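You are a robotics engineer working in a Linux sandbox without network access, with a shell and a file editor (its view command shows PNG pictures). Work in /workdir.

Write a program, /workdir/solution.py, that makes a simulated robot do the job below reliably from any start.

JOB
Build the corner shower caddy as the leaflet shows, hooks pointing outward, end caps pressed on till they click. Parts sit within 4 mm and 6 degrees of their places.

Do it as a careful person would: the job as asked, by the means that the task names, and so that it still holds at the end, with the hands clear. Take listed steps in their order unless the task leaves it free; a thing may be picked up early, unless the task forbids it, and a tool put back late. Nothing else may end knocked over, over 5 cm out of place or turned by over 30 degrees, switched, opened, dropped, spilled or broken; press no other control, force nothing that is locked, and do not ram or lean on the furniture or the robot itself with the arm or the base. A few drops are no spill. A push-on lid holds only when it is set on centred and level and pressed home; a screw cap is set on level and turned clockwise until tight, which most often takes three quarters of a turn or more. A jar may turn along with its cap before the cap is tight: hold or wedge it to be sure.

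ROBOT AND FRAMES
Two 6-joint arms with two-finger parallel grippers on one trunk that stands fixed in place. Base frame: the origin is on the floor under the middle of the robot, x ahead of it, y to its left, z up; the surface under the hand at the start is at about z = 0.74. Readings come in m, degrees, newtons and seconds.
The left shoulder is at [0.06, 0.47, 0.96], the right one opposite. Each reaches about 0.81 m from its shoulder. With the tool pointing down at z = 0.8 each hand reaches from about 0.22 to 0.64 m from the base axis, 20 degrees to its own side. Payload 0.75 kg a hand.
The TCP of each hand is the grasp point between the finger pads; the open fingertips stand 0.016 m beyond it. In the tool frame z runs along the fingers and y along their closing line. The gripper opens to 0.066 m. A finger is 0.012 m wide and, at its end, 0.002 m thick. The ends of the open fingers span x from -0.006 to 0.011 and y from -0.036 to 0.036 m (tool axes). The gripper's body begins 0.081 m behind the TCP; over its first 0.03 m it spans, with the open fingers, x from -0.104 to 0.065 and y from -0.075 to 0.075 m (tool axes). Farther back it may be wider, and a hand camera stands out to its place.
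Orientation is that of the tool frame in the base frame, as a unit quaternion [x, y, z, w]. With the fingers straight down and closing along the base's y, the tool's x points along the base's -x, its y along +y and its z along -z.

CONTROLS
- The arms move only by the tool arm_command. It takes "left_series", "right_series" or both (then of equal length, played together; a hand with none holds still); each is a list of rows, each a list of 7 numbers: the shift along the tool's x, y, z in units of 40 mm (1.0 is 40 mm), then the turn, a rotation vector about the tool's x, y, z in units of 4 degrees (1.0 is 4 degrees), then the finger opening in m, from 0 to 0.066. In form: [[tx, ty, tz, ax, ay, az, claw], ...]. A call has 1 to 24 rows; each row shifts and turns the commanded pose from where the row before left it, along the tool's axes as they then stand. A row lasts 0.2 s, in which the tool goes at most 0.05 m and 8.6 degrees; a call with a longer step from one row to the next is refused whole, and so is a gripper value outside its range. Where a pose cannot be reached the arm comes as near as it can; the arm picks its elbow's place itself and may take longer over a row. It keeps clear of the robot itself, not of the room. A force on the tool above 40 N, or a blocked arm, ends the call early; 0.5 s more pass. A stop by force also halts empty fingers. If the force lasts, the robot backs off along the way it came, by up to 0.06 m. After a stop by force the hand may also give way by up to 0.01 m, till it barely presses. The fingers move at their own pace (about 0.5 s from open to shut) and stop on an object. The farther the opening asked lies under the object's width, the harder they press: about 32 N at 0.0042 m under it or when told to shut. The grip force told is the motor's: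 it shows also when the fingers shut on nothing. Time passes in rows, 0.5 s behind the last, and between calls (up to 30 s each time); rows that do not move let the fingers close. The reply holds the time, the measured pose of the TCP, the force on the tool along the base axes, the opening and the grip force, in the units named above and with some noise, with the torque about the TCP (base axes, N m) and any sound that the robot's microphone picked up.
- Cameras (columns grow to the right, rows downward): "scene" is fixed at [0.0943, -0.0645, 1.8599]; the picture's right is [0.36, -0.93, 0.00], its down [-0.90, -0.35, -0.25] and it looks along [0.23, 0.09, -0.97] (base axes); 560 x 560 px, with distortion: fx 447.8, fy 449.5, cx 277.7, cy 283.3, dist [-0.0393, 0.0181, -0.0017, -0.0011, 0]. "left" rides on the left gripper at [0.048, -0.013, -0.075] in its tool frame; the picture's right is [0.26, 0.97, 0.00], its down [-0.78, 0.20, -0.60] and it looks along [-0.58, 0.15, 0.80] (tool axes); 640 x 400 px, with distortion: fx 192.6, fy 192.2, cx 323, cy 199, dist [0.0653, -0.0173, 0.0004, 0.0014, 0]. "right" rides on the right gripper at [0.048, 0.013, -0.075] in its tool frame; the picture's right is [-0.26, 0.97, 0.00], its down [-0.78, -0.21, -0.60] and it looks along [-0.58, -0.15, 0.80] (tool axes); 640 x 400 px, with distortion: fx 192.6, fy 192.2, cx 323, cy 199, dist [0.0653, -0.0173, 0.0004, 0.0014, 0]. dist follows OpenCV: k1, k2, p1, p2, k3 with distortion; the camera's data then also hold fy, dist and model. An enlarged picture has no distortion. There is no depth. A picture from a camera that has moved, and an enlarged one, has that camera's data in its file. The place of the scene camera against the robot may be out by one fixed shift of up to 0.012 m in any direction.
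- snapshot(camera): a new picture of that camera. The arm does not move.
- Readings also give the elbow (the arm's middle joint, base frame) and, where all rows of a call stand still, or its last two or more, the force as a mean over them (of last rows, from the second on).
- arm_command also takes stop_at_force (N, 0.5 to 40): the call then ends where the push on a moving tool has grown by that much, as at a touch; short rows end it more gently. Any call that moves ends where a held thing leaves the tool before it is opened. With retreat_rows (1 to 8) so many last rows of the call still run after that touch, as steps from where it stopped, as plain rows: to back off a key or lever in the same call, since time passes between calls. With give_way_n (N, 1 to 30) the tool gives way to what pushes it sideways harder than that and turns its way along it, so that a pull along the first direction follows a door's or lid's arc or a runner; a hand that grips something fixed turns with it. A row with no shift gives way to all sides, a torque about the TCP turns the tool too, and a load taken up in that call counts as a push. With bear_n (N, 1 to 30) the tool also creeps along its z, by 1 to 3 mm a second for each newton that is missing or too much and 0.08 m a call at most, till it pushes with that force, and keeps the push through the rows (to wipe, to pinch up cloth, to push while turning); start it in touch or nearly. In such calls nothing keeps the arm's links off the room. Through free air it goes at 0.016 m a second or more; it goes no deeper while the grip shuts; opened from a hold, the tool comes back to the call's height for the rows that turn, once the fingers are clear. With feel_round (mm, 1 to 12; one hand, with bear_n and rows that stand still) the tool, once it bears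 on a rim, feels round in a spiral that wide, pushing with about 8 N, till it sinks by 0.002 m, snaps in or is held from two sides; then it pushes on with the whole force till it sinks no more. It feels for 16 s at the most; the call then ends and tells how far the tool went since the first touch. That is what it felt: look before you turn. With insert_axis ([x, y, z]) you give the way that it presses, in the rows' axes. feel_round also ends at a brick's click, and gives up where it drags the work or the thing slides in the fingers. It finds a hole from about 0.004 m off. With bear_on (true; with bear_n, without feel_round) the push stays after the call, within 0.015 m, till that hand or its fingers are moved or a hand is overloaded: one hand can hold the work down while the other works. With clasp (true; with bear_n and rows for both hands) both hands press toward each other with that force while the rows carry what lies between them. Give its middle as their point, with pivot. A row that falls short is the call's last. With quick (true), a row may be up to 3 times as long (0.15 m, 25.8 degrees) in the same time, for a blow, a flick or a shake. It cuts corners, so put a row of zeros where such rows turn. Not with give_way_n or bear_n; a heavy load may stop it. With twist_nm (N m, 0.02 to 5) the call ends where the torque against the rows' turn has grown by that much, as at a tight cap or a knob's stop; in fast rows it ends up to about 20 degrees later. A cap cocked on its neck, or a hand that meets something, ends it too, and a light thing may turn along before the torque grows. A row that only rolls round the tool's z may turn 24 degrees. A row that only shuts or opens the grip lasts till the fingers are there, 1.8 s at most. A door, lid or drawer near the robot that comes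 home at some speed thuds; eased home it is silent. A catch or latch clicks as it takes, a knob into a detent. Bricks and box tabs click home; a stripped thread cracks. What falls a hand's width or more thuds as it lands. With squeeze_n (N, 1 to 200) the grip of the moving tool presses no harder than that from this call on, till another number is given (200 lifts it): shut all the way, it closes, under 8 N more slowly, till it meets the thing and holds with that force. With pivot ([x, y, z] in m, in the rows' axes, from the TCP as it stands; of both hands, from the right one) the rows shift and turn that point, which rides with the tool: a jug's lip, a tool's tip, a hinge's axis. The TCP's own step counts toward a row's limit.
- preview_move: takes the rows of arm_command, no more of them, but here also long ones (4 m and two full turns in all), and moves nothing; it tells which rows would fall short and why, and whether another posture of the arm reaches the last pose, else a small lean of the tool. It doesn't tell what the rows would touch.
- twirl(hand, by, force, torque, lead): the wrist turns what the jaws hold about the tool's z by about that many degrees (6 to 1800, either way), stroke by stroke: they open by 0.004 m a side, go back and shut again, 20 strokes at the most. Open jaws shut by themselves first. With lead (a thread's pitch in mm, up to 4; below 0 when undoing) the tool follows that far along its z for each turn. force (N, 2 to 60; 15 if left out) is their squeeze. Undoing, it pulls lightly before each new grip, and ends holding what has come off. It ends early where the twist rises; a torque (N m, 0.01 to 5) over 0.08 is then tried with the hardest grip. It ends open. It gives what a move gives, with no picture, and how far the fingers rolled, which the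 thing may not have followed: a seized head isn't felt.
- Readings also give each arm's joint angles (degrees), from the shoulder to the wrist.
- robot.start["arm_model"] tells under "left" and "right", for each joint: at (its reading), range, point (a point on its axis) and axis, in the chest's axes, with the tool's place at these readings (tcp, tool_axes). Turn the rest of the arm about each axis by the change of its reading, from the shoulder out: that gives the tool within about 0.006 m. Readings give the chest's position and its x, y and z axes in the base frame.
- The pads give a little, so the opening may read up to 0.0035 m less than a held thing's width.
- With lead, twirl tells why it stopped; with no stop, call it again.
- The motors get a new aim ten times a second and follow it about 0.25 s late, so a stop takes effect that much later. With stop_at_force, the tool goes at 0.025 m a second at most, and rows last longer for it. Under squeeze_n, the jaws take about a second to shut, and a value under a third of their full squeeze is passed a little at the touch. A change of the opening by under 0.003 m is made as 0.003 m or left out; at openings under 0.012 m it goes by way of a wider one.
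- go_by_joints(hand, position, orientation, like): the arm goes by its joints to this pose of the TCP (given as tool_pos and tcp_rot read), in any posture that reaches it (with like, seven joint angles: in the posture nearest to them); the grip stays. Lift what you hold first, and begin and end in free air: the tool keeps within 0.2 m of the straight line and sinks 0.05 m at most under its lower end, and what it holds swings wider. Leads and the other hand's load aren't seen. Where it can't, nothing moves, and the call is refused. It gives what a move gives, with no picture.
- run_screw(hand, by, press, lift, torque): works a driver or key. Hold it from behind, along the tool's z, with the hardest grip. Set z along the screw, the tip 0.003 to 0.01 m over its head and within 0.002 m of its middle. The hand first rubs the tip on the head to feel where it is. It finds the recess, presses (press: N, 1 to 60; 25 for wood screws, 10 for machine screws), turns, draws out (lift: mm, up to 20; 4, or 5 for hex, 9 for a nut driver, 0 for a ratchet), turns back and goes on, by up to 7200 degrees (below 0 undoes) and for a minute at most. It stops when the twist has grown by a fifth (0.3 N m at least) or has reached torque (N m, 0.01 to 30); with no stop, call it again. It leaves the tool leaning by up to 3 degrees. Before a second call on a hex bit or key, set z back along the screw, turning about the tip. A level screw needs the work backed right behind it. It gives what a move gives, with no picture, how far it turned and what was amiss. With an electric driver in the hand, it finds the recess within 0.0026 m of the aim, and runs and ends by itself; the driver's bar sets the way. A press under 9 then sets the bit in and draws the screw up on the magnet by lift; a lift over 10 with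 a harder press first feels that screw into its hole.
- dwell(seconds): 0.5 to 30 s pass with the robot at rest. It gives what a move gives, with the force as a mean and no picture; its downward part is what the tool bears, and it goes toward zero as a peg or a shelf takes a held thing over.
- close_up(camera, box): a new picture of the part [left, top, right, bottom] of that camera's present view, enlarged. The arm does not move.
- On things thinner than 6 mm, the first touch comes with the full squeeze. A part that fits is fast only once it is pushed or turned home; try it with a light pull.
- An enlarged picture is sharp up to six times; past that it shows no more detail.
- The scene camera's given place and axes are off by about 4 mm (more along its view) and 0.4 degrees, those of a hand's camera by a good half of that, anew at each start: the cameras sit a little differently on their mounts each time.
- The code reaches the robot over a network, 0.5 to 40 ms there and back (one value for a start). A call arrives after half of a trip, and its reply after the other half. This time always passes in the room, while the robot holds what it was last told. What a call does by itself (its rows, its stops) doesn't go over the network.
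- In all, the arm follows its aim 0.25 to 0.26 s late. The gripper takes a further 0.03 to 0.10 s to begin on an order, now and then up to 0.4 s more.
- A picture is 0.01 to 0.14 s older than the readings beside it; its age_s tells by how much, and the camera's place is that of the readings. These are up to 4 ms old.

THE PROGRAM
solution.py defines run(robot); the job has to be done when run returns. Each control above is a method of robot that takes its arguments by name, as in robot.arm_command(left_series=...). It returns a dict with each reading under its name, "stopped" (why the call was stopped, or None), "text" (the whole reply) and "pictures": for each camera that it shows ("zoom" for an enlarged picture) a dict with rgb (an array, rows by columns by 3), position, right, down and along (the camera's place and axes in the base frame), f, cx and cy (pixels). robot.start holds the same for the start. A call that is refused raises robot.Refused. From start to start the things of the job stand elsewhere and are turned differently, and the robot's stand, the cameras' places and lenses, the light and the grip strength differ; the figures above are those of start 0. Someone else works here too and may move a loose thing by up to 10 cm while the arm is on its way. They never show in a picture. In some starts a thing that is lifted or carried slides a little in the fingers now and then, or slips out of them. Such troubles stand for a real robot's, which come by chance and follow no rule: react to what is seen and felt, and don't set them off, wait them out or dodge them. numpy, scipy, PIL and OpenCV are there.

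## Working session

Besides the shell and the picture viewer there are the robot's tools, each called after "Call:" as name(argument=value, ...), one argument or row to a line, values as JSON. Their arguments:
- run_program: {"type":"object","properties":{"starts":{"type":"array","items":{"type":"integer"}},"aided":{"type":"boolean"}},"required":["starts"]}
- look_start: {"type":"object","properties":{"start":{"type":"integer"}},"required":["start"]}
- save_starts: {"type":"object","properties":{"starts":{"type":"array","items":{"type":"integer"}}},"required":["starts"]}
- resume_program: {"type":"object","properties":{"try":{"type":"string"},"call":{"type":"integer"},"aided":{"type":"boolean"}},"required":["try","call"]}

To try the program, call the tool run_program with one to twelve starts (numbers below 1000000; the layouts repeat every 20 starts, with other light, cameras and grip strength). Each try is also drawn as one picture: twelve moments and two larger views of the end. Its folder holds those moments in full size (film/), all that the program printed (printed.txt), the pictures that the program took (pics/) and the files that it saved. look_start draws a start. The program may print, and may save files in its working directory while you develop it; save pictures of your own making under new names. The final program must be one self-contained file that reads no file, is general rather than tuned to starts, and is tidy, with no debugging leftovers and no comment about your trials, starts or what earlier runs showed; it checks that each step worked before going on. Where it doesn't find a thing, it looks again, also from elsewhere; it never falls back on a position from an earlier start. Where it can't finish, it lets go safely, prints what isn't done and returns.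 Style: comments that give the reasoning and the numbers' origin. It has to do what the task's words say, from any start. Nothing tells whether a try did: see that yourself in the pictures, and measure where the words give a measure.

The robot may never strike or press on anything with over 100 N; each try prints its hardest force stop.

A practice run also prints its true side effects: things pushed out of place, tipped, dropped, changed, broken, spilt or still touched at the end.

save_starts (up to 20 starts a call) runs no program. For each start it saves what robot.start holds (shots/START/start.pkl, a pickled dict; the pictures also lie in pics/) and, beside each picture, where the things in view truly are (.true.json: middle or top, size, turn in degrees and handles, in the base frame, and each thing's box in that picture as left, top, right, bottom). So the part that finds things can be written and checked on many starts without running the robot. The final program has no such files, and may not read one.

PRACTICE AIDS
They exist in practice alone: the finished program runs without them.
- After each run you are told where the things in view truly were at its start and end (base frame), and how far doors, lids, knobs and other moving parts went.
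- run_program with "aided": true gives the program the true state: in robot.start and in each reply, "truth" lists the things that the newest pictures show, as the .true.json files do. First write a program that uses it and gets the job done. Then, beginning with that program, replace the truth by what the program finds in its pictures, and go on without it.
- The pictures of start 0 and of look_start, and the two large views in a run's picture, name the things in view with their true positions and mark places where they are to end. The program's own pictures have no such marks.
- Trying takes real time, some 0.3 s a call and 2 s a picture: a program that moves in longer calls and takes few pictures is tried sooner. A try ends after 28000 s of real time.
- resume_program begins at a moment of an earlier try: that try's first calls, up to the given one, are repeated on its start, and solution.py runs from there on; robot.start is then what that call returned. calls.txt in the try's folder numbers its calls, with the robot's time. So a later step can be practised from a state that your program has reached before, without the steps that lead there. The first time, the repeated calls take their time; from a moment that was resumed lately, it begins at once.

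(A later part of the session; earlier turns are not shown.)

Call:
run_program(
  starts=[47,48,49,50,51,103,104],
  aided=true,
)

```text
start 47: the program ran to its end; ended at 1292 s after 808 calls; force stops 0; side effects: none; picture: runs/037_start47/film.png
truly, at the start (base frame, m): caddy base middle [0.607, -0.017, 0.753], turned -95.0 degrees; hook shelf middle [0.588, 0.323, 0.75], turned -102.0 degrees; soap shelf middle [0.582, -0.325, 0.75], turned -96.0 degrees; long leg middle [0.39, 0.388, 0.812], turned -82.0 degrees; short leg middle [0.397, 0.338, 0.797], turned -82.0 degrees; long leg middle [0.41, 0.239, 0.812], turned -82.0 degrees; short leg middle [0.404, 0.289, 0.797], turned -82.0 degrees; long leg middle [0.417, 0.19, 0.812], turned -82.0 degrees; short leg middle [0.424, 0.14, 0.797], turned -82.0 degrees; flannel hook middle [0.41, -0.42, 0.777], turned -75.0 degrees; flannel hook middle [0.425, -0.478, 0.777], turned -75.0 degrees; drip pan middle [0.363, 0.063, 0.751], turned 1.0 degrees; soap pan middle [0.384, -0.014, 0.75], turned -1.0 degrees; drain grid middle [0.417, -0.104, 0.752], turned 12.0 degrees; rose soap middle [0.366, -0.18, 0.75], turned -25.0 degrees; brush pot middle [0.427, -0.292, 0.775], turned -85.0 degrees
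truly, at the end (base frame, m): caddy base middle [0.397, -0.032, 0.753], turned -91.0 degrees; hook shelf middle [0.392, -0.032, 0.86], turned -91.0 degrees; soap shelf middle [0.396, -0.033, 0.938], turned -91.0 degrees; long leg middle [0.361, -0.134, 0.812], turned -62.0 degrees; short leg middle [0.36, -0.135, 0.905], turned 136.0 degrees; long leg middle [0.365, 0.071, 0.812], turned -73.0 degrees; short leg middle [0.365, 0.071, 0.905], turned 180.0 degrees; long leg middle [0.466, -0.034, 0.812], turned -150.0 degrees; short leg middle [0.465, -0.033, 0.905], turned -32.0 degrees; flannel hook middle [0.297, 0.029, 0.859], turned -108.0 degrees; flannel hook middle [0.295, -0.089, 0.859], turned -74.0 degrees; drip pan middle [0.368, -0.032, 0.757], turned -91.0 degrees; soap pan middle [0.355, -0.032, 0.942], turned 89.0 degrees; drain grid middle [0.355, -0.032, 0.949], turned 89.0 degrees; rose soap middle [0.355, -0.032, 0.971], turned 89.0 degrees; brush pot middle [0.417, -0.032, 0.967], turned -127.0 degrees

start 48: the program ran to its end; ended at 1128 s after 714 calls; force stops 0; side effects: none; picture: runs/037_start48/film.png
truly, at the start (base frame, m): caddy base middle [0.553, -0.003, 0.753], turned -92.0 degrees; hook shelf middle [0.559, 0.288, 0.75], turned -101.0 degrees; soap shelf middle [0.568, -0.322, 0.75], turned -81.0 degrees; long leg middle [0.394, 0.424, 0.812], turned -93.0 degrees; short leg middle [0.391, 0.374, 0.797], turned -93.0 degrees; long leg middle [0.385, 0.275, 0.812], turned -93.0 degrees; short leg middle [0.388, 0.325, 0.797], turned -93.0 degrees; long leg middle [0.383, 0.225, 0.812], turned -93.0 degrees; short leg middle [0.38, 0.175, 0.797], turned -93.0 degrees; flannel hook middle [0.402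, -0.417, 0.777], turned -98.0 degrees; flannel hook middle [0.394, -0.477, 0.777], turned -98.0 degrees; drip pan middle [0.37, 0.103, 0.751], turned 6.0 degrees; soap pan middle [0.375, -0.022, 0.75], turned 15.0 degrees; drain grid middle [0.361, -0.12, 0.752], turned -1.0 degrees; rose soap middle [0.353, -0.191, 0.75], turned 22.0 degrees; brush pot middle [0.348, -0.273, 0.775], turned -109.0 degrees
truly, at the end (base frame, m): caddy base middle [0.396, -0.011, 0.753], turned -90.0 degrees; hook shelf middle [0.392, -0.01, 0.86], turned -90.0 degrees; soap shelf middle [0.397, -0.011, 0.938], turned -91.0 degrees; long leg middle [0.362, -0.113, 0.812], turned -73.0 degrees; short leg middle [0.362, -0.114, 0.905], turned -60.0 degrees; short leg middle [0.363, 0.093, 0.905], turned 150.0 degrees; long leg middle [0.465, -0.011, 0.812], turned -46.0 degrees; short leg middle [0.465, -0.011, 0.905], turned -30.0 degrees; flannel hook middle [0.296, 0.049, 0.859], turned -107.0 degrees; flannel hook middle [0.295, -0.069, 0.859], turned -73.0 degrees; drip pan middle [0.367, -0.011, 0.757], turned -90.0 degrees; soap pan middle [0.355, -0.01, 0.942], turned 90.0 degrees; drain grid middle [0.354, -0.009, 0.949], turned -90.0 degrees; rose soap middle [0.355, -0.01, 0.971], turned -91.0 degrees; brush pot middle [0.417, -0.01, 0.967], turned -175.0 degrees; end cap middle [0.465, -0.011, 0.953], turned -150.0 degrees

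start 49: the program ran to its end; ended at 1171 s after 741 calls; force stops 0; side effects: none; picture: runs/037_start49/film.png
truly, at the start (base frame, m): caddy base middle [0.564, -0.019, 0.753], turned -83.0 degrees; hook shelf middle [0.605, 0.289, 0.75], turned -83.0 degrees; soap shelf middle [0.618, -0.333, 0.75], turned -76.0 degrees; long leg middle [0.428, 0.414, 0.812], turned -91.0 degrees; short leg middle [0.427, 0.364, 0.797], turned -91.0 degrees; long leg middle [0.426, 0.264, 0.812], turned -91.0 degrees; short leg middle [0.427, 0.314, 0.797], turned -91.0 degrees; long leg middle [0.426, 0.214, 0.812], turned -91.0 degrees; short leg middle [0.425, 0.164, 0.797], turned -91.0 degrees; flannel hook middle [0.405, -0.432, 0.777], turned -81.0 degrees; flannel hook middle [0.415, -0.491, 0.777], turned -81.0 degrees; drip pan middle [0.378, 0.079, 0.751], turned 21.0 degrees; soap pan middle [0.365, -0.027, 0.75], turned -1.0 degrees; drain grid middle [0.379, -0.108, 0.752], turned -3.0 degrees; rose soap middle [0.403, -0.178, 0.75], turned 15.0 degrees; brush pot middle [0.387, -0.303, 0.775], turned -112.0 degrees
truly, at the end (base frame, m): caddy base middle [0.407, -0.012, 0.753], turned -92.0 degrees; hook shelf middle [0.402, -0.012, 0.86], turned -92.0 degrees; soap shelf middle [0.407, -0.012, 0.938], turned -92.0 degrees; long leg middle [0.37, -0.114, 0.812], turned -69.0 degrees; short leg middle [0.37, -0.113, 0.905], turned -78.0 degrees; long leg middle [0.376, 0.091, 0.812], turned -77.0 degrees; short leg middle [0.376, 0.092, 0.905], turned 162.0 degrees; long leg middle [0.476, -0.014, 0.812], turned -48.0 degrees; short leg middle [0.476, -0.014, 0.905], turned -35.0 degrees; flannel hook middle [0.307, 0.049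, 0.859], turned -109.0 degrees; flannel hook middle [0.304, -0.068, 0.859], turned -75.0 degrees; drip pan middle [0.378, -0.011, 0.757], turned -92.0 degrees; soap pan middle [0.364, -0.01, 0.942], turned 88.0 degrees; drain grid middle [0.363, -0.009, 0.949], turned 88.0 degrees; rose soap middle [0.365, -0.01, 0.971], turned 88.0 degrees; brush pot middle [0.427, -0.011, 0.967], turned -158.0 degrees

start 50: the program ran to its end; ended at 1929 s after 935 calls; force stops 0; side effects: none; picture: runs/037_start50/film.png
truly, at the start (base frame, m): caddy base middle [0.599, -0.023, 0.753], turned -81.0 degrees; hook shelf middle [0.577, 0.266, 0.75], turned -90.0 degrees; soap shelf middle [0.568, -0.325, 0.75], turned -100.0 degrees; long leg middle [0.382, 0.4, 0.812], turned -93.0 degrees; short leg middle [0.38, 0.35, 0.797], turned -93.0 degrees; long leg middle [0.374, 0.25, 0.812], turned -93.0 degrees; short leg middle [0.377, 0.3, 0.797], turned -93.0 degrees; long leg middle [0.372, 0.2, 0.812], turned -93.0 degrees; short leg middle [0.369, 0.15, 0.797], turned -93.0 degrees; flannel hook middle [0.384, -0.416, 0.777], turned -85.0 degrees; flannel hook middle [0.389, -0.476, 0.777], turned -85.0 degrees; drip pan middle [0.403, 0.068, 0.751], turned 13.0 degrees; soap pan middle [0.389, -0.047, 0.75], turned -23.0 degrees; drain grid middle [0.386, -0.133, 0.752], turned 0.0 degrees; rose soap middle [0.339, -0.194, 0.75], turned 0.0 degrees; brush pot middle [0.351, -0.285, 0.775], turned -91.0 degrees
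truly, at the end (base frame, m): caddy base middle [0.394, -0.025, 0.753], turned -91.0 degrees; hook shelf middle [0.39, -0.025, 0.86], turned -90.0 degrees; soap shelf middle [0.395, -0.024, 0.938], turned -91.0 degrees; long leg middle [0.36, -0.127, 0.812], turned -73.0 degrees; short leg middle [0.36, -0.127, 0.905], turned -47.0 degrees; long leg middle [0.361, 0.078, 0.812], turned -73.0 degrees; short leg middle [0.361, 0.079, 0.905], turned 165.0 degrees; long leg middle [0.463, -0.026, 0.812], turned -46.0 degrees; short leg middle [0.463, -0.025, 0.905], turned -31.0 degrees; flannel hook middle [0.294, 0.035, 0.859], turned -107.0 degrees; flannel hook middle [0.293, -0.083, 0.859], turned -73.0 degrees; drip pan middle [0.365, -0.024, 0.757], turned -90.0 degrees; soap pan middle [0.353, -0.032, 0.946], turned 89.0 degrees; drain grid middle [0.458, -0.173, 0.764], turned -106.0 degrees; rose soap middle [0.436, -0.227, 0.75], turned 90.0 degrees; brush pot middle [0.415, -0.023, 0.967], turned -2.0 degrees

start 51: the program ran to its end; ended at 1685 s after 946 calls; force stops 0; side effects: none; picture: runs/037_start51/film.png
truly, at the start (base frame, m): caddy base middle [0.603, -0.041, 0.753], turned -91.0 degrees; hook shelf middle [0.587, 0.301, 0.75], turned -114.0 degrees; soap shelf middle [0.617, -0.363, 0.75], turned -92.0 degrees; long leg middle [0.366, 0.38, 0.812], turned -90.0 degrees; short leg middle [0.366, 0.33, 0.797], turned -90.0 degrees; long leg middle [0.365, 0.23, 0.812], turned -90.0 degrees; short leg middle [0.365, 0.28, 0.797], turned -90.0 degrees; long leg middle [0.365, 0.18, 0.812], turned -90.0 degrees; short leg middle [0.365, 0.13, 0.797], turned -90.0 degrees; flannel hook middle [0.414, -0.43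, 0.777], turned -96.0 degrees; flannel hook middle [0.407, -0.489, 0.777], turned -96.0 degrees; drip pan middle [0.377, 0.054, 0.751], turned 2.0 degrees; soap pan middle [0.39, -0.022, 0.75], turned 0.0 degrees; drain grid middle [0.425, -0.108, 0.752], turned 13.0 degrees; rose soap middle [0.43, -0.197, 0.75], turned 7.0 degrees; brush pot middle [0.34, -0.203, 0.775], turned -100.0 degrees
truly, at the end (base frame, m): caddy base middle [0.403, -0.048, 0.753], turned -91.0 degrees; hook shelf middle [0.398, -0.048, 0.86], turned -91.0 degrees; soap shelf middle [0.403, -0.048, 0.938], turned -91.0 degrees; long leg middle [0.367, -0.15, 0.812], turned -62.0 degrees; short leg middle [0.367, -0.149, 0.905], turned 150.0 degrees; long leg middle [0.371, 0.055, 0.812], turned -74.0 degrees; short leg middle [0.371, 0.056, 0.905], turned 164.0 degrees; long leg middle [0.472, -0.049, 0.812], turned -149.0 degrees; short leg middle [0.472, -0.049, 0.905], turned -31.0 degrees; flannel hook middle [0.303, 0.013, 0.859], turned -108.0 degrees; flannel hook middle [0.301, -0.105, 0.859], turned -74.0 degrees; drip pan middle [0.374, -0.047, 0.757], turned 89.0 degrees; soap pan middle [0.346, -0.043, 0.952], turned 72.0 degrees; drain grid middle [0.349, -0.045, 0.958], turned -107.0 degrees; rose soap middle [0.506, -0.232, 0.75], turned -30.0 degrees; brush pot middle [0.423, -0.048, 0.968], turned 174.0 degrees

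start 103: the program ran to its end; ended at 1080 s after 692 calls; force stops 0; side effects: none; picture: runs/037_start103/film.png
truly, at the start (base frame, m): caddy base middle [0.573, -0.04, 0.753], turned -87.0 degrees; hook shelf middle [0.569, 0.285, 0.75], turned -84.0 degrees; soap shelf middle [0.585, -0.364, 0.75], turned -86.0 degrees; long leg middle [0.389, 0.417, 0.812], turned -83.0 degrees; short leg middle [0.395, 0.367, 0.797], turned -83.0 degrees; long leg middle [0.406, 0.268, 0.812], turned -83.0 degrees; short leg middle [0.4, 0.318, 0.797], turned -83.0 degrees; long leg middle [0.412, 0.218, 0.812], turned -83.0 degrees; short leg middle [0.418, 0.169, 0.797], turned -83.0 degrees; flannel hook middle [0.41, -0.423, 0.777], turned -107.0 degrees; flannel hook middle [0.392, -0.48, 0.777], turned -107.0 degrees; drip pan middle [0.39, 0.069, 0.751], turned -7.0 degrees; soap pan middle [0.394, -0.018, 0.75], turned 14.0 degrees; drain grid middle [0.362, -0.109, 0.752], turned 0.0 degrees; rose soap middle [0.395, -0.184, 0.75], turned -7.0 degrees; brush pot middle [0.414, -0.302, 0.775], turned -86.0 degrees
truly, at the end (base frame, m): caddy base middle [0.404, -0.004, 0.753], turned -91.0 degrees; hook shelf middle [0.399, -0.004, 0.86], turned -91.0 degrees; soap shelf middle [0.404, -0.003, 0.938], turned -91.0 degrees; long leg middle [0.369, -0.106, 0.812], turned -67.0 degrees; short leg middle [0.369, -0.105, 0.905], turned -48.0 degrees; long leg middle [0.372, 0.1, 0.812], turned -90.0 degrees; short leg middle [0.372, 0.1, 0.905], turned 177.0 degrees; long leg middle [0.474, -0.005, 0.812], turned -47.0 degrees; short leg middle [0.473, -0.004, 0.905], turned -32.0 degrees; flannel hook middle [0.304, 0.057,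 0.859], turned -108.0 degrees; flannel hook middle [0.302, -0.061, 0.859], turned -74.0 degrees; drip pan middle [0.375, -0.003, 0.757], turned -91.0 degrees; soap pan middle [0.363, -0.003, 0.942], turned 89.0 degrees; drain grid middle [0.361, -0.002, 0.949], turned 89.0 degrees; rose soap middle [0.361, -0.002, 0.971], turned 89.0 degrees; brush pot middle [0.426, -0.005, 0.967], turned -145.0 degrees

start 104: the program ran to its end; ended at 1436 s after 886 calls; force stops 0; side effects: none; picture: runs/037_start104/film.png
truly, at the start (base frame, m): caddy base middle [0.61, -0.056, 0.753], turned -89.0 degrees; hook shelf middle [0.562, 0.247, 0.75], turned -86.0 degrees; soap shelf middle [0.606, -0.366, 0.75], turned -84.0 degrees; long leg middle [0.389, 0.382, 0.812], turned -86.0 degrees; short leg middle [0.392, 0.332, 0.797], turned -86.0 degrees; long leg middle [0.398, 0.232, 0.812], turned -86.0 degrees; short leg middle [0.395, 0.282, 0.797], turned -86.0 degrees; long leg middle [0.401, 0.182, 0.812], turned -86.0 degrees; short leg middle [0.404, 0.132, 0.797], turned -86.0 degrees; flannel hook middle [0.393, -0.413, 0.777], turned -86.0 degrees; flannel hook middle [0.396, -0.473, 0.777], turned -86.0 degrees; drip pan middle [0.398, 0.052, 0.751], turned 1.0 degrees; soap pan middle [0.371, -0.031, 0.75], turned 12.0 degrees; drain grid middle [0.405, -0.116, 0.752], turned -6.0 degrees; rose soap middle [0.437, -0.19, 0.75], turned -8.0 degrees; brush pot middle [0.356, -0.287, 0.775], turned -82.0 degrees
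truly, at the end (base frame, m): caddy base middle [0.404, -0.058, 0.753], turned -92.0 degrees; hook shelf middle [0.4, -0.058, 0.86], turned -92.0 degrees; soap shelf middle [0.404, -0.057, 0.938], turned -92.0 degrees; long leg middle [0.368, -0.159, 0.812], turned -62.0 degrees; short leg middle [0.368, -0.159, 0.905], turned -48.0 degrees; long leg middle [0.373, 0.046, 0.812], turned -46.0 degrees; short leg middle [0.374, 0.046, 0.905], turned 165.0 degrees; long leg middle [0.473, -0.06, 0.812], turned -150.0 degrees; short leg middle [0.473, -0.06, 0.905], turned -17.0 degrees; flannel hook middle [0.305, 0.004, 0.859], turned -109.0 degrees; flannel hook middle [0.301, -0.114, 0.859], turned -75.0 degrees; drip pan middle [0.376, -0.058, 0.757], turned -91.0 degrees; soap pan middle [0.363, -0.055, 0.942], turned 88.0 degrees; drain grid middle [0.365, -0.042, 0.958], turned -92.0 degrees; rose soap middle [0.441, -0.311, 0.75], turned -30.0 degrees; brush pot middle [0.425, -0.058, 0.967], turned -149.0 degrees
```

```bash
cd /workdir && sh dev/res.sh 037 XXX | cut -c1-110
```

```text
== runs/037_start103
692 PRINT The caddy is built.
== runs/037_start104
687 MISHAP the drain grid does not sit right
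726 MISHAP the drain grid does not sit right
741 MISHAP the fingers missed the drain grid
817 MISHAP the drain grid does not go in
839 MISHAP the drain grid does not sit right
861 MISHAP the fingers missed the drain grid
871 MISHAP the drain grid is not where it was
884 MISHAP the drain grid is not where it was
886 PRINT Not done: drain grid, soap
== runs/037_start47
36 NUDGE shove  base [ 0.61 -0.02] -95.51 [0.61 0.01] left 6.11 30.0
51 NUDGE shove D base h-96.14
51 RESULT shove base True
302 NUDGE shove  hook shelf [0.59 0.32] -101.48 [0.66 0.27] left 6.22 30.0
316 NUDGE shove D hook shelf h-114.28
316 RESULT shove hook shelf True
670 NUDGE shove  soap pan [ 0.44 -0.61] 28.95 [ 0.53 -0.61] right 2.99 0.0
682 NUDGE shove D soap pan h33.93
682 RESULT shove soap pan True
808 PRINT The caddy is built.
== runs/037_start48
51 MISHAP the drain grid has moved
133 NUDGE shove  drip pan [0.43 0.54] 60.0 [0.46 0.55] left 2.86 0.0
144 NUDGE shove D drip pan h58.03
144 RESULT shove drip pan True
451 NUDGE shove  soap shelf [ 0.57 -0.33] -81.63 [ 0.62 -0.25] right 4.13 15.0
464 NUDGE shove D soap shelf h-85.61
464 RESULT shove soap shelf True
671 NUDGE shove  soap [ 0.43 -0.22] 149.38 [ 0.5  -0.16] right 4.57 0.0
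683 NUDGE shove D soap h139.42
683 RESULT shove soap True
714 PRINT The caddy is built.
== runs/037_start49
42 NUDGE shove  base [ 0.56 -0.02] -83.45 [ 0.59 -0.  ] left 8.1 45.0
53 NUDGE shove D base h-84.46
53 RESULT shove base True
73 MISHAP the drain grid has moved
462 NUDGE shove  soap shelf [ 0.62 -0.33] -76.14 [ 0.67 -0.25] right 5.14 30.0
475 NUDGE shove D soap shelf h-76.62
475 RESULT shove soap shelf True
475 NUDGE soap shelf [ 0.67 -0.26] -76.62 [ 0.61 -0.28] right 3.28 15.0
485 NUDGED soap shelf h-75.53
668 NUDGE shove  drain grid [ 0.52 -0.47] 120.04 [ 0.61 -0.47] right 4.48 0.0
672 MISHAP the drain grid is not where it was
741 PRINT The caddy is built.
== runs/037_start50
251 NUDGE shove  hook shelf [0.59 0.26] -90.5 [0.63 0.18] left 5.36 30.0
265 NUDGE shove D hook shelf h-73.68
265 RESULT shove hook shelf True
607 NUDGE shove  soap pan [ 0.53 -0.51] 120.18 [ 0.62 -0.51] right 3.47 15.0
621 NUDGE shove D soap pan h138.62
621 RESULT shove soap pan True
680 NUDGE shove  drain grid [ 0.45 -0.58] 119.91 [ 0.53 -0.61] right 4.58 0.0
684 MISHAP the drain grid is not where it was
727 MISHAP the drain grid does not sit right
736 MISHAP the drain grid is not where it was
748 FALLEN drain grid 0.71 [ 0.47 -0.18  0.74] 19 h8.83
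755 FALLEN drain grid 0.79 [ 0.47 -0.18  0.73] 17 h7.23
772 FALLEN drain grid 0.35 [ 0.24 -0.2   0.75] 173 h4.17
779 FALLEN drain grid 0.57 [ 0.27 -0.17  0.71] 89 h4.08
783 FALLEN drain grid 0.78 [ 0.47 -0.17  0.73] 18 h3.38
797 FALLEN drain grid 0.55 [ 0.26 -0.32  0.73] 89 h4.27
807 MISHAP cannot find the drain grid
817 FALLEN drain grid 0.76 [ 0.47 -0.18  0.74] 19 h9.64
824 FALLEN drain grid 0.74 [ 0.46 -0.18  0.75] 20 h9.06
841 FALLEN drain grid 0.42 [ 0.24 -0.21  0.77] 172 h4.19
858 FALLEN drain grid 0.35 [ 0.26 -0.31  0.72] 49 h4.62
868 MISHAP cannot find the drain grid
878 FALLEN drain grid 0.74 [ 0.47 -0.18  0.74] 19 h10.92
885 FALLEN drain grid 0.78 [ 0.47 -0.18  0.74] 18 h7.24
902 FALLEN drain grid 0.19 [ 0.22 -0.19  0.75] 79 h6.29
909 FALLEN drain grid 0.45 [0.27 0.04 0.75] 175 h2.68
923 FALLEN drain grid 0.2 [ 0.26 -0.32  0.75] 90 h4.56
933 MISHAP cannot find the drain grid
935 PRINT Not done: drain grid, soap
== runs/037_start51
39 NUDGE shove  base [ 0.6  -0.04] -91.34 [ 0.61 -0.01] left 6.88 45.0
53 NUDGE shove D base h-91.44
53 RESULT shove base True
160 NUDGE shove  drip pan [0.46 0.42] 119.39 [0.52 0.48] left 2.89 0.0
172 NUDGE shove D drip pan h108.54
172 RESULT shove drip pan True
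308 NUDGE shove  hook shelf [0.59 0.29] -114.28 [0.61 0.21] left 4.1 15.0
320 NUDGE shove D hook shelf h-111.02
320 RESULT shove hook shelf True
540 NUDGE shove  soap shelf [ 0.62 -0.37] -92.65 [ 0.66 -0.33] right 4.6 30.0
552 NUDGE shove D soap shelf h-89.69
552 RESULT shove soap shelf True
776 MISHAP the drain grid does not sit right
786 MISHAP the soap pan does not sit right
796 FALLEN soap pan 0.38 [ 0.31 -0.08  0.91] 67 h202.21
805 FALLEN soap pan 0.43 [ 0.34 -0.07  0.93] 110 h195.7
840 MISHAP cannot find the soap pan
848 FALLEN soap pan 0.45 [ 0.31 -0.08  0.92] 67 h196.84
857 FALLEN soap pan 0.49 [ 0.34 -0.04  0.91] 37 h195.87
892 MISHAP cannot find the soap pan
900 FALLEN soap pan 0.45 [ 0.34 -0.06  0.92] 111 h196.99
909 FALLEN soap pan 0.47 [ 0.34 -0.07  0.92] 110 h196.03
944 MISHAP cannot find the soap pan
946 PRINT Not done: soap pan, drain grid, soap
```

```bash
cd /workdir && for s in 104:687 50:727 51:776; do n=${s#*:}; echo == $s; awk -v n=$n '$1>n-24 && $1<=n' runs/037_start${s%:*}/log.txt | grep -v -E " match |travel" | sed -E 's/^ *([0-9]+) +[0-9]+ +/\1 /; s/  +/ /g' | cut -c1-170; done; ls runs/037_start104/v | awk '$0>"0660" && $0<"0700"'
```

```text
== 104:687
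667 look hover drain grid [0.81 0.77] rest [0.89 0.76]
667 truth drain grid [ 1.89 -8.97 0.71] yaw 0.86 tilt 0.7 0
667 hover [ 3.08 17.44 0.77 0.99] grip [-1.79 0.08 2.05 -0.08 -0.48 -0.7 ] width 45.0
675 look hover drain grid [0.74 0.78] rest [0.88 0.77]
675 truth drain grid [ 1.45 -9.44 0.44] yaw 0.61 tilt 0.41 1
675 hover [0.45 1.23 0.34 0.25] grip [-1.71 0.23 1.84 -0.07 -0.38 -0.56] width 45.0
676 lower 16 [ 0.48 0.81 15.97] [1.8, 1.4, 4.7]
677 lower 13 [ 0.08 1. 14.37] [-0.6, -1.1, 4.0]
678 lower 7.5 [-0.12 1.34 11.1 ] [0.5, -0.3, 6.0]
679 lower 2.0 [-0.4 1.3 4.52] [0.7, -0.9, 4.5]
680 lower 1.5 [-0.4 1.3 4.43] [-0.7, -1.3, 5.1]
685 look check drain grid [0.54 0.42] rest [0.82 0.73]
685 truth drain grid [ 1.48 -10.01 -7.36] yaw 1.11 tilt 3.56 16
687 look check drain grid [0.72 0.63] rest [0.84 0.78]
687 truth drain grid [ 1.09 -11.09 -0.15] yaw 1.82 tilt 15.25 16
687 CHECK drain grid [ 4.32 9. 15.28 1.05]
687 MISHAP the drain grid does not sit right
== 50:727
704 width 45.0 46 [-3.45 0.37 -3.57] 32.8
710 look hover drain grid [0.88 0.97] rest [0.91 0.71]
710 truth drain grid [ 3.94 -3.08 1.07] yaw -0.9 tilt 1.29 1
710 hover [10.21 17.75 1.36 1.39] grip [-4.07 0.04 -2.16 -0.93 -0.14 -0.94] width 45.0
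715 look hover drain grid [0.83 0.96] rest [0.92 0.76]
715 truth drain grid [ 3.88 -2.52 1.05] yaw -0.21 tilt 0.2 0
715 hover [0.45 0.67 0.16 0.08] grip [-4.01 0.06 -2.24 -0.88 -0.13 -0.9 ] width 45.0
716 lower 16 [ 0.68 -0.18 17.54] [1.4, 1.0, 3.7]
717 lower 13 [ 0.6 0.35 14.33] [2.1, 1.8, 3.8]
718 lower 7.5 [-0.18 0.16 7.97] [1.2, 0.3, 4.7]
719 lower 2.0 [0.31 0.92 3.21] [2.1, 2.1, 4.5]
720 lower 1.5 [0.23 0.99 1.8 ] [-1.1, -2.0, 1.2]
725 look check drain grid [0.49 0.34] rest [0.71 0.47]
725 truth drain grid [ 4.48 -5.28 -28.31] yaw -0.56 tilt 6.18 1
727 look check drain grid [0.83 0.64] rest [0.78 0.57]
727 truth drain grid [ 4.33 -7.15 -2.11] yaw -1.1 tilt 1.16 1
727 CHECK drain grid [ 4.31 27.48 1.02 0.6 ]
727 MISHAP the drain grid does not sit right
== 51:776
758 look hover drain grid [0.88 0.94] rest [0.91 0.71]
758 truth drain grid [-3.92 -3.1 0.22] yaw -0.45 tilt 1.01 1
758 hover [ 8.24 16.38 1.03 0.87] grip [-1.07 -0. -2.27 -0.06 0.3 0.17] width 44.8
764 look hover drain grid [0.85 0.95] rest [0.92 0.75]
764 truth drain grid [-3.52 -2.6 0.42] yaw 0.27 tilt 0.31 0
764 hover [0.6 0.49 0.13 0.19] grip [-1.17 0.06 -2.07 -0.1 0.21 0.18] width 44.8
765 lower 16 [ 0.45 -0.47 15.04] [-1.9, -1.2, 2.0]
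766 lower 13 [ 0.41 -0.52 13.5 ] [1.0, 2.4, 4.6]
767 lower 7.5 [ 0.3 -0.42 7.6 ] [1.0, 1.0, 4.1]
768 lower 2.0 [ 0.1 -0.5 1.99] [0.8, 1.4, 3.9]
769 lower 1.5 [-0.08 -1.06 0.35] [1.7, 1.9, 3.0]
774 look check drain grid [0.54 0.37] rest [0.73 0.4 ]
774 truth drain grid [ -1.59 0.29 -24.94] yaw -1.11 tilt 7.27 0
776 look check drain grid [0.76 0.73] rest [0.79 0.48]
776 truth drain grid [-2.98 2.45 -2.97] yaw -0.77 tilt 0.65 1
776 CHECK drain grid [ 3.48 23.94 0.73 0.17]
776 MISHAP the drain grid does not sit right
0667_look.pkl
0667a_hover_drain_grid.jpg
0667b_hover_drain_grid.jpg
0675_look.pkl
0675a_hover_drain_grid.jpg
0675b_hover_drain_grid.jpg
0685_look.pkl
0685a_check_drain_grid.jpg
0685b_check_drain_grid.jpg
0687_look.pkl
0687_mishap.pkl
0687a_check_drain_grid.jpg
0687b_check_drain_grid.jpg
0693_look.pkl
0693_step.pkl
0693a_check_base.jpg
0693b_check_base.jpg
0695_look.pkl
0695a_pick_drain_grid.jpg
```

```bash
cd /workdir && for d in runs/03[257]_start*; do echo -n "${d#runs/} "; grep -E "choose drain grid|CHECK drain grid" $d/log.txt | grep -B1 -m1 CHECK | sed -E 's/^ *([0-9]+) +[0-9]+ +//; s/  +/ /g; s/drain grid//' | tr '\n' ' '; echo; done
```

```text
032_start31 choose  10.37 ('right', (array([-14., 0., 26.]), 40, 46)) CHECK  [0.58 0.04 0.09 1.64] 
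032_start32 choose  8.76 ('right', (array([-24., 0., 25.]), 30, 46)) CHECK  [2.35 0.04 0.26 0.12] 
032_start33 choose  9.74 ('right', (array([-24., 0., 25.]), 30, 46)) CHECK  [0.17 0.04 0.25 0.17] 
032_start34 choose  9.35 ('right', (array([-14., 0., 26.]), 40, 46)) CHECK  [1.16 0.07 0.06 0.77] 
032_start35 choose  9.71 ('right', (array([-24., 0., 25.]), 30, 46)) CHECK  [0.61 0.01 0.13 0.42] 
032_start36 choose  9.27 ('right', (array([-24., 0., 25.]), 30, 46)) CHECK  [1.6 0.05 0.22 1.44] 
032_start37 choose  9.11 ('right', (array([-24., 0., 25.]), 30, 46)) CHECK  [0.86 0.01 0.27 0.54] 
032_start38 choose  10.1 ('right', (array([-24., 0., 25.]), 30, 46)) CHECK  [0.75 0.08 0.17 0.81] 
035_start40 
035_start41 
035_start42 choose  11.4 ('right', (array([-24., 0., 25.]), 30, 46)) CHECK  [1.68 0.03 0.14 2.89] 
035_start43 choose  8.62 ('right', (array([-14., 0., 26.]), 40, 46)) CHECK  [0.51 0.06 0.01 0.1 ] 
035_start44 choose  9.91 ('right', (array([-24., 0., 25.]), 30, 46)) CHECK  [0.7 0.01 0.1 0.17] 
035_start45 
035_start46 
037_start103 choose  8.72 ('right', (array([-24., 0., 25.]), 30, 46)) CHECK  [1.85 0.08 0.12 0.03] 
037_start104 choose  9.85 ('right', (array([-24., 0., 25.]), 30, 46)) CHECK  [ 4.32 9. 15.28 1.05] 
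037_start47 choose  8.66 ('right', (array([-24., 0., 25.]), 30, 46)) CHECK  [0.49 0.02 0.11 0.12] 
037_start48 choose  9.26 ('right', (array([-24., 0., 25.]), 30, 46)) CHECK  [1.41 0.1 0.08 0.17] 
037_start49 choose  8.85 ('right', (array([-24., 0., 25.]), 30, 46)) CHECK  [2.1 0.04 0.29 0.4 ] 
037_start50 choose  9.8 ('right', (array([-24., 0., 25.]), 30, 46)) CHECK  [ 4.31 27.48 1.02 0.6 ] 
037_start51 choose  9.99 ('right', (array([-24., 0., 25.]), 30, 46)) CHECK  [ 3.48 23.94 0.73 0.17] 
```

```bash
cd /workdir && python3 mont.py /tmp/m.jpg 2 1.0 runs/037_start104/v/0675[ab]* runs/037_start104/v/0687[ab]* runs/037_start50/v/0727[ab]* ; for s in 104:687 50:727 51:776; do n=${s#*:}; echo == $s; awk -v n=$n '$1>n-36 && $1<=n-20' runs/037_start${s%:*}/log.txt | grep -E "grasp|width|look" | sed -E 's/^ *([0-9]+) +[0-9]+ +/\1 /; s/  +/ /g' | cut -c1-170; done; ls runs/037_start50; sed -n 1,200p dev/harness.py | grep -n "class Recorder" -A28
```

```text
== 104:687
652 look check brush pot [0.88 0.9 ] rest [0.88 0.79]
655 look pick drain grid [0.74] rest [0.92]
660 at grasp [ 1.58 -0.13 1.38]
661 width 45.0 46 [1.22 0.3 0.83] 28.9
667 look hover drain grid [0.81 0.77] rest [0.89 0.76]
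667 hover [ 3.08 17.44 0.77 0.99] grip [-1.79 0.08 2.05 -0.08 -0.48 -0.7 ] width 45.0
== 50:727
693 look check base [0.76 0.75] rest [0.91 0.84]
696 look pick drain grid [0.93] rest [0.]
703 at grasp [-3.86 -0.12 -3.24]
704 width 45.0 46 [-3.45 0.37 -3.57] 32.8
== 51:776
743 look check brush pot [0.88 0.89] rest [0.9 0.83]
746 look pick drain grid [0.94] rest [0.83]
750 at grasp [-0.09 0.22 -1.59]
751 width 44.8 46 [ 0.03 -0.09 -1.61] 26.0
calls.pkl
calls.txt
film
film.png
log.txt
pics
printed.txt
solution.py
source.py
v
11:class Recorder:
12-    def __init__(s,robot,dev,n=0):
13-        s.robot=robot;s.dev=dev;s.start=robot.start;s.Refused=robot.Refused;s.n=n;s.f=open('calls.pkl','wb');s.keep('start',{},robot.start);dev.robot=s
14-    def keep(s,name,kw,r):
15-        r=dict(r);r['pictures']={k:{a:b for a,b in p.items() if a!='rgb'} for k,p in (r.get('pictures') or {}).items()}
16-        if r.get('truth'): s.dev.truth=r['truth']
17-        pickle.dump((s.n,name,kw,r),s.f);s.f.flush()
18-    def __getattr__(s,name):
19-        def call(**kw):
20-            s.n+=1;t=time.time();r=getattr(s.robot,name)(**kw);s.dev.wait+=time.time()-t;s.keep(name,kw,r)
21-            odd=[l for l in r['text'].split('\n') if l and not l.startswith(('t:','left_','right_','chest','left joints','right joints')) and name=='arm_command']
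22-            odd=[l for l in odd if not l.startswith('stops so far')]
23-            if odd: s.dev.note('  TEXT',odd)
24-            return r
25-        return call
26-def calls(run):
27-    f=open(run+'/calls.pkl','rb');out=[]
28-    try:
29-        while 1: out.append(pickle.load(f))
30-    except Exception: pass
31-    files=sorted((f for f in glob.glob(run+'/pics/*.png')),key=lambda f:int(f.split('/')[-1].split('_')[0]))
32-    for c in out:
33-        for k,p in c[3]['pictures'].items():
34-            f=[f for f in files[:3] if f.endswith(k+'.png')]
35-            if f: p['file']=f[0];files.remove(f[0])
36-    return out
37-def with_rgb(run,c):
38-    r=dict(c[3]);r['pictures']={k:dict(p,rgb=cv2.imread(p['file'])[...,::-1]) for k,p in r['pictures'].items()};return r
39-class Replay:
```

View /tmp/m.jpg

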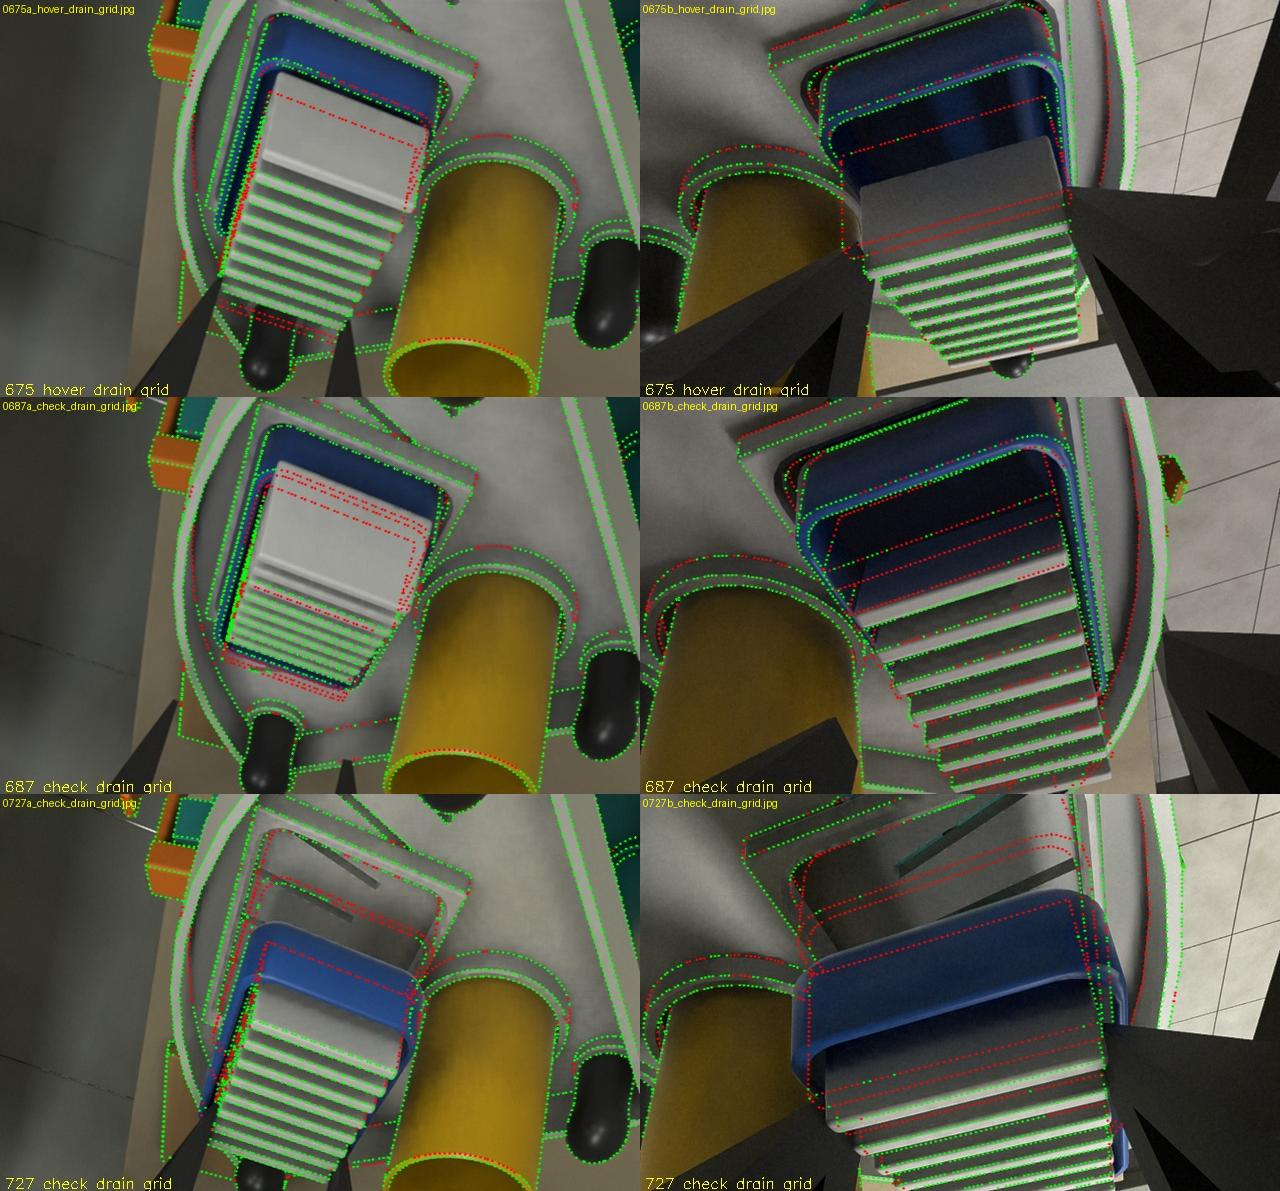

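```bash
cd /workdir && python3 - <<'EOF'
import sys,glob;sys.path.insert(0,'dev');import harness,numpy as np
D=[]
for d in sorted(glob.glob('runs/03[27]_start*')):
    C=harness.calls(d);prev={}
    for n,name,kw,r in C:
        if name!='arm_command': continue
        side=list(kw)[0].split('_')[0];o=kw[side+'_series'][-1][6]*1e3;w=r[side+'_grip_width']*1e3
        if prev.get(side)==0 and o>0 and len(kw[side+'_series'])==2:
            D.append(w-o)
            if abs(w-o)>1.5: print(d,n,round(o,1),w,r[side+'_gripper_force'])
        prev[side]=o
print(len(D),np.percentile(D,[1,5,50,95,99]))
EOF
python3 mont.py /tmp/m.jpg 2 0.8 runs/037_start49/v/067[12]*pick*.jpg runs/037_start50/v/068[34]*pick*.jpg; sed -n '/^class Body/,$p' dev/s3_vision.py | sed -n '1,62p'; sed -n '/^class Estimate/,$p' dev/s3_vision.py
```

```text
runs/037_start50 722 52.0 45.400000000000006 0.2
runs/037_start51 771 60.8 46.4 0.1
354 [-0.35 -0.2   0.    0.2   0.3 ]
class Body:
    """Something with a pose. It rides on a parent (None: the room) near an anchor; how far
    it is off that anchor is a set of unknowns in the estimate."""

    def __init__(self, estimate, solids=(), parent=None, unknowns=6):
        self.estimate, self.solids, self.parent = estimate, solids, parent
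        self.anchor, self.basis = np.eye(4), np.eye(6, unknowns)
        self.slot = estimate.enrol(self, unknowns)

    @property
    def offset(self):
        return from_vector(self.basis @ self.estimate.state[self.slot])

    @property
    def T(self):
        return (np.eye(4) if self.parent is None else self.parent.T) @ self.anchor @ self.offset

    @property
    def doubt(self):
        return self.basis @ self.estimate.cov[self.slot, self.slot] @ self.basis.T

    def rides_on(self, other):
        return self is other or (self.parent is not None and self.parent.rides_on(other))

    def put(self, parent, T, sigma):
        """Forget all about this body but that it rides on this parent and is now near T."""
        self.parent, self.anchor = parent, T if parent is None else inv(parent.T) @ T
        self.fade(0.0, sigma)

    def fade(self, keep, sigma):
        """Keep this share of each unknown, and fill the rest with fresh doubt."""
        keep = np.broadcast_to(keep, len(sigma))
        self.estimate.state[self.slot] *= keep
        self.estimate.cov[self.slot] *= keep[:, None]
        self.estimate.cov[:, self.slot] *= keep
        self.loosen(sigma * np.sqrt(1 - keep ** 2))

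    def loosen(self, sigma):
        self.estimate.cov[self.slot, self.slot] += np.diag(sigma ** 2 + 1e-12)


class View:
    """A picture as a pinhole camera would have taken it. It holds good till that camera moves."""

    def __init__(self, picture, camera):
        self.camera = camera
        self.f = float(picture["f"])
        self.centre = np.array([picture["cx"], picture["cy"]], float)
        self.rgb = np.ascontiguousarray(picture["rgb"], np.uint8)
        self.size = np.array(self.rgb.shape[1::-1])
        self.valid = np.ones(self.rgb.shape[:2], bool)
        if picture.get("dist") is not None:
            ideal = np.array([[self.f, 0, self.centre[0]], [0, self.f, self.centre[1]], [0, 0, 1]])
            real = ideal.copy()
            real[1, 1] = picture.get("fy", self.f)
            x, y = cv2.initUndistortRectifyMap(real, np.asarray(picture["dist"], float), None, ideal,
                                               tuple(map(int, self.size)), cv2.CV_32FC1)
            self.rgb = cv2.remap(self.rgb, x, y, cv2.INTER_CUBIC, borderMode=cv2.BORDER_REPLICATE)
            self.valid = (x > 1) & (y > 1) & (x < self.size[0] - 2) & (y < self.size[1] - 2)
        self.cache = {}

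    @property
class Estimate:
    """One Kalman filter for the unknowns of all bodies. A sight is (view, wanted bodies, other bodies)."""

    def __init__(self):
        self.bodies, self.state, self.cov = [], np.zeros(0), np.zeros((0, 0))
        self.random = np.random.default_rng(0)

    def enrol(self, body, unknowns):
        self.bodies.append(body)
        self.state, self.cov = np.pad(self.state, (0, unknowns)), np.pad(self.cov, (0, unknowns))
        return slice(len(self.state) - unknowns, len(self.state))

    def save(self):
        return self.state.copy(), self.cov.copy(), [(body.parent, body.anchor) for body in self.bodies]

    def restore(self, saved):
        self.state, self.cov = saved[0].copy(), saved[1].copy()
        for body, (parent, anchor) in zip(self.bodies, saved[2]):
            body.parent, body.anchor = parent, anchor

    def pin(self, sight, within):
        """Take it that the bodies show within so many millimetres of where the view now has them.
        Whatever error the hand may have, they then share it."""
        lines = Lines(*sight, spacing=8.0)
        if len(lines.points):
            J = lines.motion(self).mean(0) / lines.scale
            gain = self.cov @ J.T
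            self.cov -= gain @ np.linalg.solve(J @ gain + within ** 2 * np.eye(2), gain.T)

    def search(self, sights, boldness, farthest):
        """Of many random states that the doubt allows, the one that puts most points on edges.
        They move the lines by up to about the farthest distance (mm). This brings a fit into reach."""
        lines = [Lines(*sight, spacing=8.0, probe=2.5) for sight in sights]
        lines = [line for line in lines if len(line.points)]
        if not lines:
            return self.state
        values, axes = np.linalg.eigh(self.cov)
        root = axes * np.sqrt(np.maximum(values, 0))
        motions = [line.motion(self) @ root for line in lines]
        # Only the few ways of moving that show most in the pictures are worth trying.
        together = np.concatenate(motions).reshape(-1, len(values))
        effects, ways = (part[..., -6:] for part in np.linalg.eigh(2 * together.T @ together / len(together)))
        effects = np.sqrt(np.maximum(effects, 1e-6))[:, None]
        best, stray = np.zeros((6, 1)), min(boldness * effects.max(), farthest * lines[0].scale)
        for trials in (1500, 600, 300, 300):
            draws = np.repeat(best, trials // best.shape[1], 1)
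            draws[:, 1:] += np.minimum(stray / effects, boldness * 0.7) * self.random.standard_normal((6, trials - 1))
            blur = 1.5 if stray < 6 else 2.5 if stray < 18 else 4.5
            scores = -0.1 * np.sum(draws ** 2, 0)
            for line, motion in zip(lines, motions):
                scores += line.score(line.pixels[:, None] + (motion @ ways @ draws).transpose(0, 2, 1), blur)
            best, stray = draws[:, np.argsort(-scores)[:6]], stray / (3 if stray > 12 else 2)
        return self.state + root @ ways @ best[:, 0]

    def fit(self, sights, reaches, guess=None):
        """Update the estimate so that the edges match, beginning at a guess of the state if there is one.
        Each round looks less far (mm) round the edges."""
        start, update = self.state, None
        self.state = start if guess is None else guess
        for reach in reaches:
            lines = [line for line in (Lines(*sight) for sight in sights) if len(line.points)]
            if not lines:
                break
            spans = [max(3.0, reach * line.scale) for line in lines]
            for line, span in zip(lines, spans):
                line.measure(span)
            spans = np.repeat(spans, [len(line.points) for line in lines])
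            places = np.concatenate([line.places for line in lines])
            weights = np.concatenate([line.weights for line in lines])
            # The shapes are good to about 0.15 mm, which counts in enlarged pictures.
            slack = np.concatenate([0.15 * MM * line.view.f / line.points[:, 2] for line in lines])
            J = np.concatenate([np.einsum("pc,pcu->pu", line.normal, line.motion(self)) for line in lines])
            seen = np.flatnonzero(J.any(0))
            J, prior = J[:, seen], np.linalg.inv(self.cov[np.ix_(seen, seen)])
            step = (self.state - start)[seen]
            places = places + (J @ step)[:, None]
            for narrowing in np.geomspace(2, 6, 12):
                # Each point is drawn to the edges near it, the nearer and the more alike the harder.
                variance = (np.maximum(spans / narrowing, 0.6) ** 2 + slack ** 2)[:, None]
                share = weights * np.exp(-0.5 * (places - (J @ step)[:, None]) ** 2 / variance)
                share /= share.sum(1, keepdims=True) + 0.15
                # Neighbouring points err alike, so about six of them count as one.
                share /= 6 * variance
                H = prior + J.T @ (J * share.sum(1, keepdims=True))
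                step = np.linalg.solve(H, J.T @ np.sum(share * places, 1))
            gain = self.cov[:, seen] @ prior
            self.state = start + gain @ step
            update = gain @ (self.cov[np.ix_(seen, seen)] - np.linalg.inv(H)) @ gain.T
        if update is not None:
            self.cov -= (update + update.T) / 2
```

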